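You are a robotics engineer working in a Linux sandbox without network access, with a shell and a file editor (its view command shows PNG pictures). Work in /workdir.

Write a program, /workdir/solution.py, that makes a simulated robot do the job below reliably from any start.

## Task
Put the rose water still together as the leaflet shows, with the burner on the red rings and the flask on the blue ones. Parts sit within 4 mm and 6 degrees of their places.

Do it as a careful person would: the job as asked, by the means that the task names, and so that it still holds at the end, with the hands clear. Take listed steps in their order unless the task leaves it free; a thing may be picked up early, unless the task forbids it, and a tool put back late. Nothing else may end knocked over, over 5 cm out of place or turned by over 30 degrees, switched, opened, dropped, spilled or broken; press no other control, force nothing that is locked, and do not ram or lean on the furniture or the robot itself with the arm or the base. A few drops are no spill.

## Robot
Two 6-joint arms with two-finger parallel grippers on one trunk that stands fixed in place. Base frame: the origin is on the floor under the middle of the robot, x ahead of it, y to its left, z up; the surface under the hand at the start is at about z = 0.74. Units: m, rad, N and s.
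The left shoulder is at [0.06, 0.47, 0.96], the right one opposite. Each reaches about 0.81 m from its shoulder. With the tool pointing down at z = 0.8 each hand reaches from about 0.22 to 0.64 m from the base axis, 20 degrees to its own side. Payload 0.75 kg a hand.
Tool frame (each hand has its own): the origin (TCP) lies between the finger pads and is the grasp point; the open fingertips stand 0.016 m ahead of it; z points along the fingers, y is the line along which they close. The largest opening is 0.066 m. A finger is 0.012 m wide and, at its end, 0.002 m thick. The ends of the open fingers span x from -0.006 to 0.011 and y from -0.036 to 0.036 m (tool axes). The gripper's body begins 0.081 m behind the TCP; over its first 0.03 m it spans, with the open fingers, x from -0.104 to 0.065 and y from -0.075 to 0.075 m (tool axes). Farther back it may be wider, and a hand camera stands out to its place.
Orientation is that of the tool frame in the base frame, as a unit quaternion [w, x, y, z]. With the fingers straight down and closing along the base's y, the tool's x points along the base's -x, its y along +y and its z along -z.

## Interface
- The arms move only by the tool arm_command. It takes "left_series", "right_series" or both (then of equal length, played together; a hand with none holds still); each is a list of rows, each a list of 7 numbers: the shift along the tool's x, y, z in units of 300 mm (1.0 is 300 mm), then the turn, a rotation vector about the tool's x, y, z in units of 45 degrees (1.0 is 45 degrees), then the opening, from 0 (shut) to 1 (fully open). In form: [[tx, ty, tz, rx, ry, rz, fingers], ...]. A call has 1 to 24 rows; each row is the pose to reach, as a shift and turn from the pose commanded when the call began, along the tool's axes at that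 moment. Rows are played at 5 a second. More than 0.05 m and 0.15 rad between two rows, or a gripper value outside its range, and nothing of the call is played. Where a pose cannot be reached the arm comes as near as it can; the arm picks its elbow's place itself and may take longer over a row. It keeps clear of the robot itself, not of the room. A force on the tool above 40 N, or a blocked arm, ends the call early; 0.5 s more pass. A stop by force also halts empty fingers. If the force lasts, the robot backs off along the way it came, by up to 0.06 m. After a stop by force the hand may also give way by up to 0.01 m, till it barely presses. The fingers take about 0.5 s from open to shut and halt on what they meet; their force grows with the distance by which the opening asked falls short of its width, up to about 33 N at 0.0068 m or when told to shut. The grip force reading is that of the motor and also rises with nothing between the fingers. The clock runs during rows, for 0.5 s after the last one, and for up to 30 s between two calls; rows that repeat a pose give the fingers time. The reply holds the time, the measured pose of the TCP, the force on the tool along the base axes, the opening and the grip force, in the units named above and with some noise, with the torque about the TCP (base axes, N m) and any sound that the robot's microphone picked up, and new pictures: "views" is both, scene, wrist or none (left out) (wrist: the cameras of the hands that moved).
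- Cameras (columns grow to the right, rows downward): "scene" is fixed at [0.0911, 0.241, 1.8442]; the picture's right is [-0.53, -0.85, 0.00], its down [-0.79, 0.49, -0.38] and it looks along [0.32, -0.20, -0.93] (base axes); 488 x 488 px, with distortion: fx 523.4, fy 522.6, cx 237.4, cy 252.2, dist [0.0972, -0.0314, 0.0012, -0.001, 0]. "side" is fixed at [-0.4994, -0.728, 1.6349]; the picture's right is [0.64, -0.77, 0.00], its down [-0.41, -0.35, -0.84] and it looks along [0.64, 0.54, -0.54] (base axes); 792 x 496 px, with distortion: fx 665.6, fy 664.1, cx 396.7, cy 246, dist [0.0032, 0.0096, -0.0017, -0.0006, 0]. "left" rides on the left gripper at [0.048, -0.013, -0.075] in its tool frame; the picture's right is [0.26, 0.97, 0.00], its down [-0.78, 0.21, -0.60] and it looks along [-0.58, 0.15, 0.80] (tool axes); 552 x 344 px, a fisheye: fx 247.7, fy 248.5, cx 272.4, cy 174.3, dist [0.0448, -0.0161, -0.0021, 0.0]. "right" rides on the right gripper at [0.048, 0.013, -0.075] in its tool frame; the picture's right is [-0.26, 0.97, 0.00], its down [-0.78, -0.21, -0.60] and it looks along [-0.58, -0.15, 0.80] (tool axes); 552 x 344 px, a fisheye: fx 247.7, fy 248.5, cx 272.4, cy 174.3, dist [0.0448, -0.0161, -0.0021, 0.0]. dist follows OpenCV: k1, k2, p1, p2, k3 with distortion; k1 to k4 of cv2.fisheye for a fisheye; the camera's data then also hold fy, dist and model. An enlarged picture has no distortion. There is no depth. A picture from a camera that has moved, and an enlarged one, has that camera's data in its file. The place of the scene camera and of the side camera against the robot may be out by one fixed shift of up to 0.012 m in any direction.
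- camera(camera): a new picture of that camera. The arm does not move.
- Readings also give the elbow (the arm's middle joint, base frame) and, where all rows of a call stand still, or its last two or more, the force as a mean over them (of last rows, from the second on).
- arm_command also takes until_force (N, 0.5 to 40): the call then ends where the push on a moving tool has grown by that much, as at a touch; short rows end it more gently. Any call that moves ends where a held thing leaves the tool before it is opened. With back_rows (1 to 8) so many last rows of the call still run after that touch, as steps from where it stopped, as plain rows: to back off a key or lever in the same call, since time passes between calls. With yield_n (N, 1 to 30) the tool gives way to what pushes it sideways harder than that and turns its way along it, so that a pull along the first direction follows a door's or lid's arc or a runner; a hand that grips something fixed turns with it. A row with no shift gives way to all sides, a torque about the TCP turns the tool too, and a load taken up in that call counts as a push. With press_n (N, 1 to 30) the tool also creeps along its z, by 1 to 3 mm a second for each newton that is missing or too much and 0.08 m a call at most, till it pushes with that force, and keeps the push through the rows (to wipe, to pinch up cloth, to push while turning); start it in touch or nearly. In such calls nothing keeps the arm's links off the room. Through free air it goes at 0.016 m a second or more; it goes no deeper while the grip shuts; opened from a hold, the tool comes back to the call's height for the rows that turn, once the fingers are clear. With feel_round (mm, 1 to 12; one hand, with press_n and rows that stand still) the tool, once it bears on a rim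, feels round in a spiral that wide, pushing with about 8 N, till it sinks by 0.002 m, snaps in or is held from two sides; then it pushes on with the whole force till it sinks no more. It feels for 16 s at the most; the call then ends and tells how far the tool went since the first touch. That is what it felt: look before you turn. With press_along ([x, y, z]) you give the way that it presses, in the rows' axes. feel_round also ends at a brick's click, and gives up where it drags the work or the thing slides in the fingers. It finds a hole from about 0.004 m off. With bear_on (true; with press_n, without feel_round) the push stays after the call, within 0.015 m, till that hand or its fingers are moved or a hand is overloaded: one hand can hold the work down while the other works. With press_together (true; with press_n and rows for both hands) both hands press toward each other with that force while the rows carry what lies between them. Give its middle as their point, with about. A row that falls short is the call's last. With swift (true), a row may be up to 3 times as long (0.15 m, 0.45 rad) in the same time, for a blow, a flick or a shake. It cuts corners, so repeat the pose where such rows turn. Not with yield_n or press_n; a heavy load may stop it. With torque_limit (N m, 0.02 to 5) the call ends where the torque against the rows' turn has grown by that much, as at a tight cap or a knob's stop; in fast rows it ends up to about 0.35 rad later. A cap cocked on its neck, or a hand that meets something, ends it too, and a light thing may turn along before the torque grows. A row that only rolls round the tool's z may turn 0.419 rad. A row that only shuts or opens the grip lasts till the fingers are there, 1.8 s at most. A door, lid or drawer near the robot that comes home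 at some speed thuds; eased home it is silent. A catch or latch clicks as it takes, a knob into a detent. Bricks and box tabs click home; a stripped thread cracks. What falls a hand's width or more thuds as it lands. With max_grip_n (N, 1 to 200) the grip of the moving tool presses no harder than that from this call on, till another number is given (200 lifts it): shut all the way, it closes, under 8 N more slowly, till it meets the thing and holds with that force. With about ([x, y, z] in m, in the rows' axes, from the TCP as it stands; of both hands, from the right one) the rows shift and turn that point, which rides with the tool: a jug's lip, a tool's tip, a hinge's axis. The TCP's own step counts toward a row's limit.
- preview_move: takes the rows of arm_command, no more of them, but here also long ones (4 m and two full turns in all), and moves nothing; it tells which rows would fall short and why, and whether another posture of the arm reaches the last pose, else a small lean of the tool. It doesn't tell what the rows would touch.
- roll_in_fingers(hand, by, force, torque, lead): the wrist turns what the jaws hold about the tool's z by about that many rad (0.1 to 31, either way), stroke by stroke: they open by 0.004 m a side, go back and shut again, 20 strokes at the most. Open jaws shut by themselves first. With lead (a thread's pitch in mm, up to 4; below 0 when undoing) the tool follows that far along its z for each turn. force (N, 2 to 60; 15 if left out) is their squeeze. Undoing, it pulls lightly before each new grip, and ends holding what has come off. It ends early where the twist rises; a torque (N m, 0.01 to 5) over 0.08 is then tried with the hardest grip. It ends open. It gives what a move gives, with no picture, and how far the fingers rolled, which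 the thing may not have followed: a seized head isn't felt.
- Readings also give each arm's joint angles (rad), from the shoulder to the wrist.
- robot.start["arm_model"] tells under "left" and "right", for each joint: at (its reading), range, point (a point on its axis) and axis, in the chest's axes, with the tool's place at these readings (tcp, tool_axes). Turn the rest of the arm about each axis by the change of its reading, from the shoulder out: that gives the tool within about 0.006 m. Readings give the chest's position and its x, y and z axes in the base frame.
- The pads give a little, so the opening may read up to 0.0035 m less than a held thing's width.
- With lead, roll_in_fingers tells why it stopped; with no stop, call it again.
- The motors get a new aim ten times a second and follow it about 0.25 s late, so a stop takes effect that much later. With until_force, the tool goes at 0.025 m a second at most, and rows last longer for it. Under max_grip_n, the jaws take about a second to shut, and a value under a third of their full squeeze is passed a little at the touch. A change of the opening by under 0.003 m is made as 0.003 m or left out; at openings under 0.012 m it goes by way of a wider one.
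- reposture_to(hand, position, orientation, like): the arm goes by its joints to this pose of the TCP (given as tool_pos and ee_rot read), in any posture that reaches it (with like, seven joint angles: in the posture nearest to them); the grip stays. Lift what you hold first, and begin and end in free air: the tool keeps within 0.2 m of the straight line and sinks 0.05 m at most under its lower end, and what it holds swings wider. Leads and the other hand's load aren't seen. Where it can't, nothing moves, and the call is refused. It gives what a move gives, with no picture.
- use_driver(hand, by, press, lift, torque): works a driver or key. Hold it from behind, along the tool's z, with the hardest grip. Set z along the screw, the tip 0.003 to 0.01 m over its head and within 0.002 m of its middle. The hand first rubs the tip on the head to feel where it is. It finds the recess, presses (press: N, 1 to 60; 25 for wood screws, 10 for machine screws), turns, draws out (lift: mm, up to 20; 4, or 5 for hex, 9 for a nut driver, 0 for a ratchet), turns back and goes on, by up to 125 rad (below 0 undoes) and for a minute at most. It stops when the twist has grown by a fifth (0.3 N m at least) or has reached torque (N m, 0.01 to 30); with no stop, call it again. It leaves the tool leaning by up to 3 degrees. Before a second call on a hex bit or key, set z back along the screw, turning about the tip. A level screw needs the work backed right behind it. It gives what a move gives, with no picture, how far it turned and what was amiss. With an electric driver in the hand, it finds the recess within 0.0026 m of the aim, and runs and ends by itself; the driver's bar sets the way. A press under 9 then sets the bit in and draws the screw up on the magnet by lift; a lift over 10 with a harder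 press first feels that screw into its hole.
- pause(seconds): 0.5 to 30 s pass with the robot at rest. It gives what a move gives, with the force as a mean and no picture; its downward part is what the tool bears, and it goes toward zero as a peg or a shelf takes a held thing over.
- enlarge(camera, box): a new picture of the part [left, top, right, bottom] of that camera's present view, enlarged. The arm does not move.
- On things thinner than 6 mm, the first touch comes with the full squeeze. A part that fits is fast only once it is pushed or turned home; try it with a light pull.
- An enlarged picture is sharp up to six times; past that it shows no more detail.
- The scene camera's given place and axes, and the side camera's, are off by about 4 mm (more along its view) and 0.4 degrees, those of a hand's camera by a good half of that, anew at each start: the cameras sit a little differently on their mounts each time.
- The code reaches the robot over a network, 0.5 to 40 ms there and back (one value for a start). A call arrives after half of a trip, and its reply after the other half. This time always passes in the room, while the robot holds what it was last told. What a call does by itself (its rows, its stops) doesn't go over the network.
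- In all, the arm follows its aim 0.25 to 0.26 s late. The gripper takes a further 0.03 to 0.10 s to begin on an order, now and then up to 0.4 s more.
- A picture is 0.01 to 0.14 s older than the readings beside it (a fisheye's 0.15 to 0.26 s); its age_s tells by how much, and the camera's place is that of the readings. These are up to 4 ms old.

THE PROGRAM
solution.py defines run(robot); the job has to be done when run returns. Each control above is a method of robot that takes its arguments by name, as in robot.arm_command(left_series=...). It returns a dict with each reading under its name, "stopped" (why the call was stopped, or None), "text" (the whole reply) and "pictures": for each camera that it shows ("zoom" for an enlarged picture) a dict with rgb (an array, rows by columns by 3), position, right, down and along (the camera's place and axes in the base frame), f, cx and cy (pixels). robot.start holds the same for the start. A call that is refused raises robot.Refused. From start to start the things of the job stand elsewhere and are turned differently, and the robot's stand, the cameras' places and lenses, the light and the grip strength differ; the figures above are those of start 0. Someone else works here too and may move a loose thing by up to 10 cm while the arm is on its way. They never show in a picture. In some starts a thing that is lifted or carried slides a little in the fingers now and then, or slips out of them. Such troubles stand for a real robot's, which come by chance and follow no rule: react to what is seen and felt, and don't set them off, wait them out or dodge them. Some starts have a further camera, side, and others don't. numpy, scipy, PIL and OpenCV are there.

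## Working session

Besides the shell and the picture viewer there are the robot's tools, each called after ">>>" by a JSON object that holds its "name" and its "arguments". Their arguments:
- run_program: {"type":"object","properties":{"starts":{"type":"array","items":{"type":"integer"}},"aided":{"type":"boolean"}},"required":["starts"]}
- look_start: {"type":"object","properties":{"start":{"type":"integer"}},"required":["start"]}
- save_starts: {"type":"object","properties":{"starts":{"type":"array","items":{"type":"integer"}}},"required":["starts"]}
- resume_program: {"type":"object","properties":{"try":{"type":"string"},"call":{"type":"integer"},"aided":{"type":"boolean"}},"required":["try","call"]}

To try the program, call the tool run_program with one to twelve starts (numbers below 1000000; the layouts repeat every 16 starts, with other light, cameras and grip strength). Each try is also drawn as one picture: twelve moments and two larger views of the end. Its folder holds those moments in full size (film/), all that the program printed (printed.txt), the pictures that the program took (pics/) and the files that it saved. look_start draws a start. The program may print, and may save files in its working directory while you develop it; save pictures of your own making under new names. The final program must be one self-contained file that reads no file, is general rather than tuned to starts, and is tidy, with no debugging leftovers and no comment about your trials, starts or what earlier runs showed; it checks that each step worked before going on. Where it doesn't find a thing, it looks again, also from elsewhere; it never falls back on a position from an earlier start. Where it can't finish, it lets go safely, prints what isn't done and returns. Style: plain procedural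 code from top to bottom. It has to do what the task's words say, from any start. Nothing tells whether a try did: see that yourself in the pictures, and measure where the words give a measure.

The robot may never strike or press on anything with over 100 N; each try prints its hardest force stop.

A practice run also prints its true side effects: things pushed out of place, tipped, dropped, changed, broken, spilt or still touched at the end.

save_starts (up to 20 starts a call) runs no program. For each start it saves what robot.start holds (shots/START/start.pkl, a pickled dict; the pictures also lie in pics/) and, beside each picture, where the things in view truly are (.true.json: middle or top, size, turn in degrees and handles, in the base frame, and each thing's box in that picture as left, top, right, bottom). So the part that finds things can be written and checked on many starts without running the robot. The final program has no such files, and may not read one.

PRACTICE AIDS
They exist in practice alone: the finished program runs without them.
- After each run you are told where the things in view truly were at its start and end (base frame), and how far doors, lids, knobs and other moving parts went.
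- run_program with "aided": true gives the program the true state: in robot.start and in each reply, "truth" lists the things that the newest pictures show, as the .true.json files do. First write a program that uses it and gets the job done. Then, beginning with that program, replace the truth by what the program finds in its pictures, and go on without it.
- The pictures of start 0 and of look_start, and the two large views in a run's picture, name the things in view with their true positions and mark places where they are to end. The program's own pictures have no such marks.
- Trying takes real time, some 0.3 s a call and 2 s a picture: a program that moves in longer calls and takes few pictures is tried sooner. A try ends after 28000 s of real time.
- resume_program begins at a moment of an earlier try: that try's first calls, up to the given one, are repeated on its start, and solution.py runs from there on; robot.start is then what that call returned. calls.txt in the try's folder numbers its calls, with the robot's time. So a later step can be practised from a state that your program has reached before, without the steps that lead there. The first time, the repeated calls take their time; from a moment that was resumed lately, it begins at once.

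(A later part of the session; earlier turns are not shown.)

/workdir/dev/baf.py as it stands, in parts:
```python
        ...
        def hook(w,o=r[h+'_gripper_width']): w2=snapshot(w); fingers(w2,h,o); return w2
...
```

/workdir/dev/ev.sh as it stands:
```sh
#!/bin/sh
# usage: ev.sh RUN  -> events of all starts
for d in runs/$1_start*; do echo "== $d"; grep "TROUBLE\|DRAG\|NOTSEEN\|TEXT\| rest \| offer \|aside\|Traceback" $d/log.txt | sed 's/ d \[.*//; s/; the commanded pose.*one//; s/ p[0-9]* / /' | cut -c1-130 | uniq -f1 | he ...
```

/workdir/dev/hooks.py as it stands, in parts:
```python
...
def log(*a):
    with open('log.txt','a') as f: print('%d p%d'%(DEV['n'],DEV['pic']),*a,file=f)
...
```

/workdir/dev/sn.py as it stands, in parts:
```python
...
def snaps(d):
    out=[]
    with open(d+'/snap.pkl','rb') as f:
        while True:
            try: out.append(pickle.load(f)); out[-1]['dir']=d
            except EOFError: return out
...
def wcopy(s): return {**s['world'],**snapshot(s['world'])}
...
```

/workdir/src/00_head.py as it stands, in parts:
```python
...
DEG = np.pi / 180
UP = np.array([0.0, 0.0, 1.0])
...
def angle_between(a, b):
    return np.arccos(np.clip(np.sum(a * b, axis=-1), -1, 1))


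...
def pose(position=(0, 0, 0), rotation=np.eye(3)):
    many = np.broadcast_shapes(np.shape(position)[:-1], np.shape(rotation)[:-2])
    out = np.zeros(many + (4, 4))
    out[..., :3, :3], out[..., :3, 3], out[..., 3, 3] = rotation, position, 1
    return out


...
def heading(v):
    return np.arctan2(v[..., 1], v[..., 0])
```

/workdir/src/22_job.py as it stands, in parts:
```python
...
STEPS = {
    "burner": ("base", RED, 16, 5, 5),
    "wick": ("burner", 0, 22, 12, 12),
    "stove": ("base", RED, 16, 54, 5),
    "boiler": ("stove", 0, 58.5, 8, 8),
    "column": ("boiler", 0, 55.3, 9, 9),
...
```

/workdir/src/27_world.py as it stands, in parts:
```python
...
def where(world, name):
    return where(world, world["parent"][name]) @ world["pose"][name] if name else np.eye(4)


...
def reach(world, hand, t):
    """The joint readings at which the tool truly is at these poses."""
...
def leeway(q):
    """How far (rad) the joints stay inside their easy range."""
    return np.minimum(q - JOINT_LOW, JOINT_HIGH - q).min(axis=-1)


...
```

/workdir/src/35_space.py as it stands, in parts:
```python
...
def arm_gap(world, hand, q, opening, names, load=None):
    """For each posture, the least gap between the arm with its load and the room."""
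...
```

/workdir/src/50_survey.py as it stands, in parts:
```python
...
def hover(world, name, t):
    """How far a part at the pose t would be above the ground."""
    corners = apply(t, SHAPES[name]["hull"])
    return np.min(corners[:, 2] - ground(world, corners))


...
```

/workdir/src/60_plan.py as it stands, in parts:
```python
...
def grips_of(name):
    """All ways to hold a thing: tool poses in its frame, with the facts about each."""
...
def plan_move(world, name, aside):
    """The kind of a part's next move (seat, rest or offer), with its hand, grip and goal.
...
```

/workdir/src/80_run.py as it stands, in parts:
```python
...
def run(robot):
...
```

```bash
cd /workdir && cat > dev/lo.sh <<'E'
#!/bin/sh
# usage: lo.sh RUN START FROM TO [regex to leave out]
awk -v a=$3 -v b=$4 '$1>=a && $1<=b' runs/$1_start$2/log.txt | grep -v "settle\|${5:-zzzz}" | sed 's/ p[0-9]* / /; s/  */ /g; s/\[ /[/g; s/ \]/]/g; s/; the commanded pose.*one//' | cut -c1-170
E
chmod +x dev/lo.sh; dev/lo.sh 023 13 26 36; echo; dev/lo.sh 023 13 104 126; echo;  dev/lo.sh 023 10 20 45; echo; dev/lo.sh 023 3 286 335; echo; dev/lo.sh 023 1 424 456
```

```text
26 around left [2.1 -8.4 -1.1 3.1 -8.8 11.6]
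27 see base l0.57/391 d [-0.1 0. 0.] [0. 0. -0.2] hands 0.2 0.2 err [-12.1 -6.5 -0.3] tilt 0/0
27 GRASP base left tilt 23 w 0.048 q [-0.6 0.8 1.3 -0.1 0.6 0.2]
28 glide [1.5 -1.1 1.] F [-1.1, 0.8, 4.4]
29 see base l0.58/326 d [0.3 0.3 0.] [0. 0. 0.3] hands 1.6 0.1 err [-11.8 -6.2 -0.3] tilt 0/0
30 glide [1.9 -0.5 2.8] F [-2.3, 2.7, 4.3]
32 width 47.7 of 48 22.1
34 TEXT ['stopped in row 5 (left hand): the held thing left the tool']
34 TROUBLE in play stopped in row 5 (left hand): the held thing left the tool
34 free_hand left
35 open_hand left

106 around left [0.2 -0.3 0.9 1. -0.7 10.2]
107 see base l0.59/482 d [0.6 -0.8 0.] [0. 0. 0.2] hands 0.2 0.1 err [-10.1 -6.8 -0.3] tilt 0/0
107 GRASP base left tilt 15 w 0.048 q [-0.6 1. 1. -0.3 1. 1.]
108 glide [1. -0.4 0.7] F [-10.3, 7.0, 3.8]
109 see base l0.60/463 d [-0. 0.2 0.] [0. 0. -0.] hands 0.6 0.0 err [-10.1 -6.6 -0.3] tilt 0/0
110 glide [2.5 0.4 2.2] F [-4.2, 4.8, 6.0]
112 width 47.7 of 48 22.2
117 open_hand left
120 glide [-0.2 0.7 -2.6] F [11.2, -9.6, -5.9]
120 dragged [445.1 109.5 811.9]
120 MOVED burner err [-7.9 -6.8 -2.9] tilt 27/27 lost {'base'} real 340 cpu 57
120 free_hand left
121 free_hand right
122 SURVEY lost {'base'}
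122 park left
125 park right

20 around right [4.3 6.3 4.2 40.4 10.5 -29.4]
20 SURVEYED lost set() seated [] cpu 40
20 DRAG left 0.048 [array([-35., -35., 0.])]
20 approach left base
23 around left [-7.4 -11.5 2. -22.3 -25.3 6.8]
24 see base l0.60/372 d [1.7 -2. 0.] [0. 0. 0.4] hands 0.9 0.2 err [8.4 3.9 -0.3] tilt 0/0
24 GRASP base left tilt 30 w 0.048 q [-0.6 1. 1. 0. 0.6 -0.1]
25 glide [0.1 0.2 0.6] F [-13.7, 10.1, 3.2]
26 see base l0.60/281 d [1.2 2. 0.] [0. 0. -2.2] hands 0.8 0.1 err [9.6 5.9 -0.3] tilt 0/0
27 glide [2.3 -1.6 6.2] F [-16.1, 11.5, 7.4]
28 glide [3. -1.8 6.2] F [15.4, -10.2, 2.0]
29 glide [3. -1.8 6.1] F [0.6, 0.4, 7.5]
30 glide [3. -1.8 6.] F [11.3, -7.2, 8.9]
31 glide [2.7 -1.4 5.9] F [0.7, -1.7, 10.1]
33 width 47.2 of 48 33.3
40 TEXT ['stopped in row 5 (left hand): the arm was blocked']
40 TROUBLE in play stopped in row 5 (left hand): the arm was blocked
40 free_hand left
41 open_hand left
44 glide [2.6 -4.1 15.4] F [15.2, -13.8, -3.5]
44 free_hand right
45 SURVEY lost {'base'}
45 park left

286 around right [-2.5 4.2 1. 3.7 -6.2 1.4]
287 see flask r0.69/103 d [0.3 -0.3 -0.4] [-0.7 0. 0.] hands 0.0 0.1 err [8. -5. 0.7] tilt 1/0
287 GRASP flask right tilt 15 w 0.018000000000000002 q [0.9 0.5 1.7 -0.3 0.9 1.8]
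288 glide [-0.1 1. -0.3] F [1.3, 4.1, 3.7]
289 see flask r0.72/101 d [0.1 0.1 -0.] [0.2 -0.2 -0.] hands 0.0 0.2 err [8.1 -4.9 0.7] tilt 0/0
290 glide [-0.2 0.5 -0.7] F [1.3, 2.0, 3.9]
292 width 17.3 of 18 32.9
292 lift right flask
293 glide [0.7 0.7 -0.6] F [-1.3, -0.5, -7.2]
294 see flask r0.71/90 d [-0.2 -0.1 0.1] [-0.3 -0.3 0.1] hands 0.0 0.1 err [8. -5.4 0.9] tilt 0/1
294 insert right flask
295 TEXT ['stopped in row 14 (right hand): the held thing left the tool']
295 TROUBLE in play stopped in row 14 (right hand): the held thing left the tool
295 free_hand left
296 free_hand right
298 see flask r0.42/41 d [-17.8 0. 3.4] [0.7 -16.9 -0.1] hands 0.0 0.8 err [39.6 -8.9 33.2] tilt 16/40
298 lift right flask
299 glide [1.6 2.3 11.4] F [-1.7, -1.7, -7.5]
299 TROUBLE in check_hold the flask is not in the fingers
299 set_down right flask
301 around right [-0.2 0.9 0.6 -4.6 -1.6 0.7]
302 NOTSEEN flask r0.06/41 d [0. 0. 0.] [0. 0. 0.] hands 0.0 0.0 err [142.2 -67.3 44.4] tilt 1/40
303 glide [2.3 3.2 9.1] F [3.5, 1.8, 3.0]
304 glide [2. 2. 8.1] F [-10.5, -7.1, 1.4]
304 open_hand right
307 glide [1.7 2.6 12.] F [0.2, 0.1, -7.1]
308 NOTSEEN flask r0.11/105 d [0. 0. 0.] [0. 0. 0.] hands 0.0 0.0 err [142.6 -68.5 10.2] tilt 1/40
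308 TROUBLE in lose the flask is not seen where it should be
308 free_hand left
309 free_hand right
310 SURVEY lost {'flask'}
310 park left
312 park right
330 see tripod s0.75/443 d [-0.1 -0.1 0.] [-0. 0. -0.3] hands 0.0 0.0 err [7.3 -6. 1.] tilt 1/0
330 see bucket s0.72/269 d [0.1 0.1 0.] [0.1 -0.1 0.] hands 0.0 0.0 err [7.7 -3.9 0.4] tilt 0/0
330 see dome s0.66/113 d [-0.4 0.2 0.] [0.8 0.6 -0.] hands 0.0 0.0 err [10.3 -3.4 1.1] tilt 1/0
330 see pipe s0.78/163 d [-0.1 0.1 -0.1] [0.3 0. 0.] hands 0.0 0.0 err [8.4 -5.2 2.2] tilt 1/0
330 see coil s0.63/451 d [-0.3 -0.4 -0.3] [-0. -0.3 0.1] hands 0.0 0.0 err [5.5 -7.5 0.7] tilt 87/90
330 see funnel s0.70/112 d [0. -0.1 0.1] [-0.7 -0.2 0.2] hands 0.0 0.0 err [11.4 -5.5 4.] tilt 18/18
330 see thermometer s0.66/57 d [-0.1 0.7 -0.1] [1.5 1. 2.7] hands 0.0 0.0 err [13.6 -10.4 0.1] tilt 89/90
330 detect scene top eye flask 0.77 [402.3 -113.3 772.8] tilt 39
332 around left [0. 0.6 -0.1 -1.5 -2.3 0.3]
334 around right [-0.5 -0.8 -0.3 2.9 -3.7 -0.6]
334 SURVEYED lost set() seated ['burner', 'wick', 'stove', 'boiler', 'column', 'basket', 'dome'] cpu 95
334 PLAN flask right w40 lean 18 
334 approach right flask

424 see pipe r0.71/125 d [1.3 2.1 -1.6] [4.7 -0.1 1.2] hands 0.0 0.8 err [-2.9 -8.7 0.5] tilt 5/0
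424 GRASP pipe right tilt 33 w 0.01 q [0.3 0.6 1.6 0.8 0.6 -1.9]
425 glide [0.7 -1. -0.2] F [-11.5, -3.0, 2.5]
426 see pipe r0.74/120 d [-0.1 1.1 0.4] [-0.7 0.2 0.1] hands 0.0 0.3 err [-3.1 -7.8 0.8] tilt 4/0
427 glide [-0. -0.6 -0.5] F [-10.9, -4.7, 3.1]
429 width 8.7 of 10 32.8
429 lift right pipe
430 glide [0.4 -0.7 -1.4] F [-0.9, -0.6, -7.6]
431 see pipe r0.74/66 d [0.3 -0.4 -1.6] [-0.5 0.9 0.2] hands 0.0 0.5 err [-4.2 -9.7 1.6] tilt 3/1
431 insert right pipe
432 TEXT ['stopped in row 6 (right hand): the held thing left the tool']
432 TROUBLE in play stopped in row 6 (right hand): the held thing left the tool
432 free_hand left
433 free_hand right
435 NOTSEEN pipe r0.20/44 d [0. 0. 0.] [0. 0. 0.] hands 0.0 0.0 err [-42.9 34.7 155.5] tilt 2/91
435 SURVEY lost {'pipe'}
435 park left
437 park right
452 see dome s0.64/117 d [0.3 -0.2 -0.1] [-0.2 0.6 0.] hands 0.0 0.0 err [-4.4 -12.8 0.2] tilt 1/0
452 see coil s0.51/354 d [0.2 0.2 -0.1] [0.2 -0.2 -0.4] hands 0.0 0.0 err [-3.2 -10.8 -0.] tilt 3/0
452 see thermometer s0.74/52 d [0.1 -0. -0.] [-0.1 -0.5 -0.] hands 0.0 0.0 err [-3.1 -11.1 -1.6] tilt 1/0
452 detect scene top eye pipe 0.70 [557.7 -193.9 755.1] tilt 93
454 around left [-0.7 0.7 -0.7 1.5 -4.1 0.]
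456 around right [0.7 -0.1 0.5 -0.8 4.8 -0.3]
456 SURVEYED lost set() seated ['burner', 'wick', 'stove', 'boiler', 'column', 'basket', 'dome', 'flask', 'funnel', 'tripod', 'bucket', 'coil'] cpu 140
456 TROUBLE in plan_move there is no way to take the pipe
456 free_hand left
```

```bash
cd /workdir && dev/lo.sh 023 10 125 150; echo; dev/lo.sh 023 10 485 512;  echo; dev/lo.sh 023 2 389 412; python dev/sn.py 4 330 23:10:142,138 23:13:28 23:10:25
```

```text
126 glide [-0.3 0.6 -1.6] F [10.9, -14.2, -4.8]
128 see wick l0.72/55 r0.60/52 d [-0.5 -0.5 0.3] [-0.2 -0.8 -0.] hands 0.5 0.4 off [-0.5 -0.3 0.3] 0.6 err [4.9 7.9 0.3] tilt 1/0
128 DONE wick err [4.9 7.9 0.3] tilt 1/0 lost real 384 cpu 62
128 PLAN stove left w3 lean 15 
128 approach left stove
131 around left [-1.1 0.6 0.3 3.5 -1.9 -4.5]
132 see stove l0.65/240 d [0.3 0.6 0.9] [0.2 -0.2 0.] hands 0.1 0.0 err [2.7 8.1 1.9] tilt 0/0
132 GRASP stove left tilt 15 w 0.003 q [-0. 0.4 1.9 -0.4 0.9 2.2]
133 glide [0.8 0.5 1.] F [1.7, 1.5, 4.0]
134 see stove l0.60/225 d [-0.2 -0.2 -0.1] [-0.1 -0. -0.] hands 0.2 0.0 err [2.5 7.8 1.8] tilt 0/0
135 glide [0.7 0. -0.4] F [1.5, 0.6, 5.4]
137 width 2.8 of 3 32.6
137 lift left stove
138 glide [0. 1. -1.5] F [2.0, -0.1, -9.0]
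139 see stove l0.74/211 d [-0.8 1.1 0.8] [-0.6 -0.4 0.2] hands 0.3 0.0 err [2.5 9.1 1.8] tilt 1/0
139 insert left stove
142 NOTSEEN stove l0.74/211 r0.26/191 d [0. 0. 0.] [0. 0. 0.] hands 0.0 0.0 off [-0.2 2. 66.7] 0.1 err [4.8 7.5 3.5] tilt 0/1
142 TROUBLE in check_hold the stove is not seen in the fingers
142 free_hand left
144 see stove l0.73/210 d [-0. -0. 0.3] [-0.1 0.2 0.] hands 0.9 2.0 err [4.4 8.6 3.4] tilt 0/1
144 lift left stove
145 glide [0.1 0.5 -5.3] F [0.5, -1.6, -7.9]
146 see stove l0.73/210 d [0.1 0. -0.2] [-0.1 0. 0.] hands 0.3 0.1 err [4.2 8.7 4.2] tilt 1/2
146 set_down left stove
148 around left [-0.1 -0.6 -0.7 7.8 3.8 1.]
149 see stove l0.74/210 d [0. -0. 0.3] [0.1 -0. -0.] hands 0.2 0.0 err [4.4 7.8 2.3] tilt 1/1
150 glide [0.9 0.9 -0.5] F [0.6, -1.1, 3.7]

485 see tripod l0.77/379 r0.84/382 d [-0. -0.2 -0.1] [0.1 -0.1 0.] hands 0.6 0.2 off [-0.6 0.3 -0.1] 0.2 err [4.9 8.2 -0.2] tilt 0/0
485 DONE tripod err [4.9 8.2 -0.2] tilt 0/0 lost real 1218 cpu 212
485 PLAN bucket right w3 lean 37 rest [417.2 160. 740.] tilt 0
485 approach right bucket
488 around left [0.3 -0.2 0.1 5. 4.3 -2.2]
491 around right [0. 0.6 0.2 -8.2 5.3 -1.9]
492 see bucket r0.77/172 d [-0.6 0.6 -2.8] [-0.3 1. 0.] hands 0.0 2.2 err [4.1 9.2 -1.1] tilt 1/0
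492 PLAN bucket right w3 lean 37 rest [417.2 160. 740.] tilt 0
492 approach right bucket
493 around right [-0.7 -0.4 -0.7 5.1 -2. 0.7]
494 see bucket r0.77/172 d [-0.7 -0.2 -2.4] [0.6 0.1 -0.] hands 0.0 3.1 err [2.9 8.3 -4.3] tilt 1/0
494 GRASP bucket right tilt 38 w 0.003 q [0.4 0.7 1.5 0.8 0.8 -1.7]
495 glide [0.1 -1. -0.9] F [-11.1, -5.5, 2.7]
496 see bucket r0.72/164 d [-0. 0.4 -0.9] [0.1 -0.4 -0.] hands 0.0 1.6 err [2.7 8.7 -5.2] tilt 1/0
497 glide [0.5 0.2 -0.3] F [-11.4, -6.0, 4.3]
499 width 3.6 of 3 33.2
499 lift right bucket
500 glide [-1.2 -1.3 -2.7] F [-1.2, -0.2, -8.4]
501 see bucket r0.76/146 d [0.7 -0.4 -0.3] [0.1 -0.4 -0.1] hands 0.0 0.6 err [4. 8.4 -5.8] tilt 1/1
501 set_down right bucket
501 TROUBLE in set_down the bucket cannot be put down as it is held
501 free_hand left
502 free_hand right
504 see bucket r0.76/145 d [-0. -0.1 -0.] [0.2 -0.1 -0.1] hands 0.0 0.3 err [4.2 8.2 -5.8] tilt 1/1
504 lift right bucket
505 glide [-0.3 -1.2 -3.2] F [-0.8, -1.0, -8.0]
506 see bucket r0.79/145 d [-0.1 -0.1 0.] [0.1 -0.1 -0.1] hands 0.0 0.4 err [3.9 8.2 -5.3] tilt 1/1
506 set_down right bucket
508 around right [0.9 -0.4 0.1 1.6 -0.9 2.4]
509 see bucket r0.74/144 d [-0.1 0.4 -0.8] [0.3 -0.1 -0.2] hands 0.0 2.5 err [4.5 10.2 -4.4] tilt 0/2
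510 glide [-0.4 -1.7 -3.7] F [0.2, 0.5, 2.3]
511 glide [0.5 -1.2 -1.5] F [-2.8, -2.1, 3.3]
511 open_hand right

389 see bucket r0.82/223 l0.71/189 d [-0.5 -0.2 -0.1] [0.1 -0.3 0.] hands 0.3 0.3 off [0.2 0.2 0.6] 0.3 err [-0.7 0.5 -0.7] tilt 0/0
389 DONE bucket err [-0.7 0.5 -0.7] tilt 0/0 lost real 852 cpu 103
389 PLAN coil right w8 lean 6 rest [454.8 -118.9 781.] tilt 90
389 approach right coil
392 around right [0.4 0.4 -0.2 -2.3 -0. -8.8]
393 see coil r0.67/265 d [0.7 0.2 -0.6] [-0.1 -0.6 0.2] hands 0.0 0.1 err [0.5 0.3 -0.2] tilt 90/90
393 PLAN coil right w8 lean 6 rest [485.9 -170. 781.] tilt 90
393 approach right coil
394 around right [-0.1 -0. -0. -0.4 0.9 -1.2]
395 see coil r0.68/263 d [0.1 0.1 -0.] [-0.4 -0.2 -0.] hands 0.0 0.1 err [0.3 0.3 -0.] tilt 90/90
395 GRASP coil right tilt 90 w 0.0075 q [0.4 0.6 1.6 0.1 0.9 0.1]
396 glide [0.7 0.4 -0.6] F [3.2, 2.3, 3.8]
397 see coil r0.66/229 d [-0.1 -0. 0.] [0. 0.5 0.1] hands 0.0 0.1 err [0.2 0.2 0.] tilt 90/90
398 glide [-0.2 -0.2 -1.2] F [-2.4, -0.7, 3.6]
400 width 7.1 of 8 33.0
400 lift right coil
401 glide [-0.3 0.1 -1.8] F [-0.6, -0.9, -8.5]
402 see coil r0.50/113 d [2.7 -0.5 28.2] [-3.9 29.7 1.] hands 0.0 0.9 err [5.2 1.4 -1.4] tilt 120/123
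402 set_down right coil
402 TROUBLE in set_down the coil cannot be put down as it is held
402 free_hand left
403 free_hand right
404 lift right coil
405 glide [-0.8 -0.4 -3.1] F [-2.0, -0.2, -8.4]
406 see coil r0.67/113 d [4.3 0.3 -3.5] [2.9 3.9 -1.4] hands 0.0 0.3 err [1.3 0.6 0.9] tilt 125/124
406 set_down right coil
408 around right [-0.9 2. 1.4 -6.8 2.5 -1.1]
409 see coil r0.60/115 d [-0.1 0. -0.5] [-0.5 -1. 0.2] hands 0.1 0.3 err [-1.4 2.1 1.1] tilt 90/89
410 glide [0.2 -1.4 -2.1] F [3.7, 1.5, 2.1]
411 glide [1.7 -1.7 3.1] F [-9.0, -6.3, 9.0]
411 open_hand right
```

View /workdir/v/a.png

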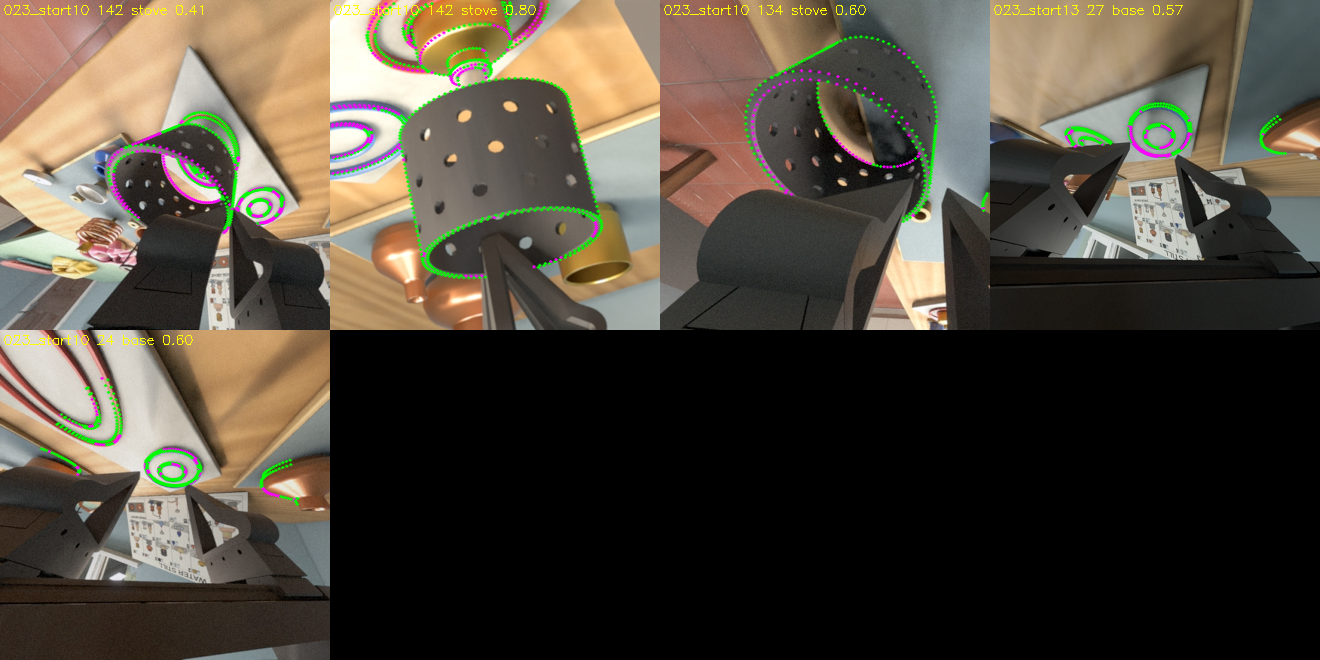

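```bash
cd /workdir
cat > dev/t.py <<'E'
from sn import *
import cProfile,pstats
def last(d,kind,name): return [s for s in snaps(d) if s['kind']==kind and s['name']==name][-1]
for d,k in (('runs/023_start3','thermometer'),):
    w=wcopy(last(d,'plan',k)); t=where(w,k); print(k,t[:3,3],t[:3,2],'hover',hover(w,k,t)*1e3,'leaflet',where(w,'leaflet')[:3,3],heading(where(w,'leaflet')[:3,0])/DEG,'sh',where(w,'right link 0')[:3,3])
    G=grips_of(k); T=t@G['tool']; q=reach(w,'right',T); ok=leeway(q)>-.1
    g={n:arm_gap(w,'right',q[ok],.044,[n]) for n in ('leaflet','cooler board')}; g0=arm_gap(w,'right',q[ok],.044,[])
    for j,i in enumerate(np.flatnonzero(ok)):
        if g0[j]>0: print('lean %.0f az %.0f th %.0f room %.2f gaps %.0f %.0f %.0f'%(angle_between(-T[i,:3,2],UP)/DEG,heading(T[i,:3,2])/DEG,angle_between(-G['tool'][i][:3,2],UP)/DEG*np.sign(-G['tool'][i][2,0]),leeway(q[i]),g0[j]*1e3,g['leaflet'][j]*1e3,g['cooler board'][j]*1e3)) if g['leaflet'][j]>-.012 else 0
print({k:len(grips_of(k)['tool']) for k in STEPS})
w=wcopy([s for s in snaps('runs/023_start1') if s['kind']=='plan' and s['name']=='flask'][0])
cProfile.run("plan_move(w,'flask',False)",'/tmp/p'); pstats.Stats('/tmp/p').sort_stats('cumtime').print_stats(12)
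E
python dev/t.py | cut -c1-150 | grep -v '^$' | head -70
```

```text
thermometer [ 0.71 -0.31  0.76] [ 0.48 -0.88  0.04] hover 1.5891124344084018 leaflet [0.8  0.02 0.74] -91.66230086830146 sh [ 0.07 -0.47  0.96]
lean 34 az -3 th -105 room 0.13 gaps 0 0 0
lean 31 az 10 th -97 room 0.12 gaps 1 1 1
lean 29 az 25 th -90 room 0.10 gaps 1 1 1
lean 30 az 40 th -82 room 0.05 gaps 1 1 1
lean 32 az 54 th -75 room -0.02 gaps 0 0 0
lean 32 az 54 th 75 room -0.04 gaps 0 0 0
lean 30 az 40 th 82 room 0.04 gaps 1 1 1
lean 29 az 25 th 90 room 0.09 gaps 1 1 1
lean 31 az 10 th 98 room 0.12 gaps 0 0 0
{'burner': 1464, 'wick': 720, 'stove': 1152, 'boiler': 1224, 'column': 2736, 'basket': 1848, 'dome': 1872, 'flask': 1848, 'funnel': 1512, 'tripod': 14
Sun Jan  3 12:28:06 2027    /tmp/p
         813369 function calls (781720 primitive calls) in 5.073 seconds
   Ordered by: cumulative time
   List reduced from 185 to 12 due to restriction <12>
   ncalls  tottime  percall  cumtime  percall filename:lineno(function)
        1    0.000    0.000    5.073    5.073 {built-in method builtins.exec}
        1    0.000    0.000    5.072    5.072 <string>:1(<module>)
        1    0.001    0.001    5.072    5.072 /workdir/src/60_plan.py:187(plan_move)
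       44    0.013    0.000    5.055    0.115 /workdir/src/60_plan.py:59(grip_costs)
      176    0.027    0.000    5.030    0.029 /workdir/src/60_plan.py:38(awkwardness)
       43    0.000    0.000    4.956    0.115 /workdir/src/60_plan.py:154(leaving_costs)
      456    0.013    0.000    2.929    0.006 /workdir/src/35_space.py:33(arm_gap)
      456    1.017    0.002    2.646    0.006 /workdir/src/35_space.py:12(clearance)
      176    0.022    0.000    1.999    0.011 /workdir/src/27_world.py:94(reach)
      984    0.019    0.000    1.358    0.001 /workdir/src/27_world.py:89(arm_at)
      984    0.713    0.001    1.336    0.001 /workdir/src/25_arm.py:19(chain)
     3176    0.621    0.000    1.220    0.000 /workdir/src/15_dist.py:1(distance)
```

View /workdir/runs/023_start3/film.png

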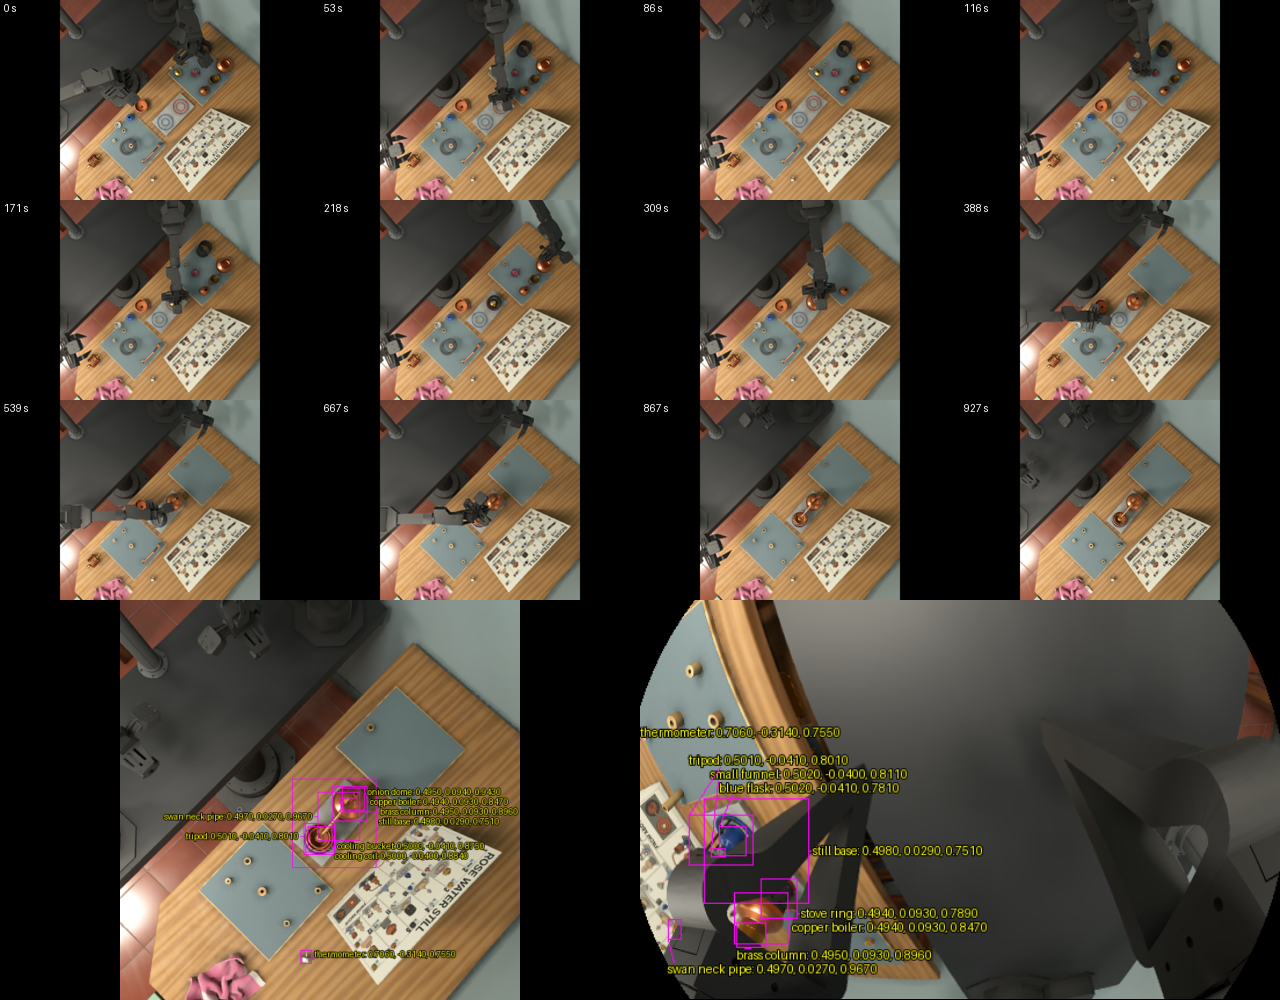

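```bash
cd /workdir && ls && wc -l src/* && cat build.sh
```

```text
__pycache__
build.sh
dev
mont.py
pics
runs
shots
solution.py
src
start0
v
   100 src/00_head.py
   135 src/10_solid.py
    22 src/15_dist.py
    55 src/20_tables.py
    55 src/21_shapes.py
    55 src/22_job.py
    67 src/25_arm.py
   164 src/27_world.py
   212 src/30_vision.py
    84 src/35_space.py
   111 src/40_motion.py
   124 src/45_look.py
   359 src/50_survey.py
   252 src/60_plan.py
   178 src/70_work.py
    80 src/80_run.py
  2053 total
#!/bin/sh
cd /workdir; cat src/*.py "$@" > solution.py; python -m py_compile solution.py
```

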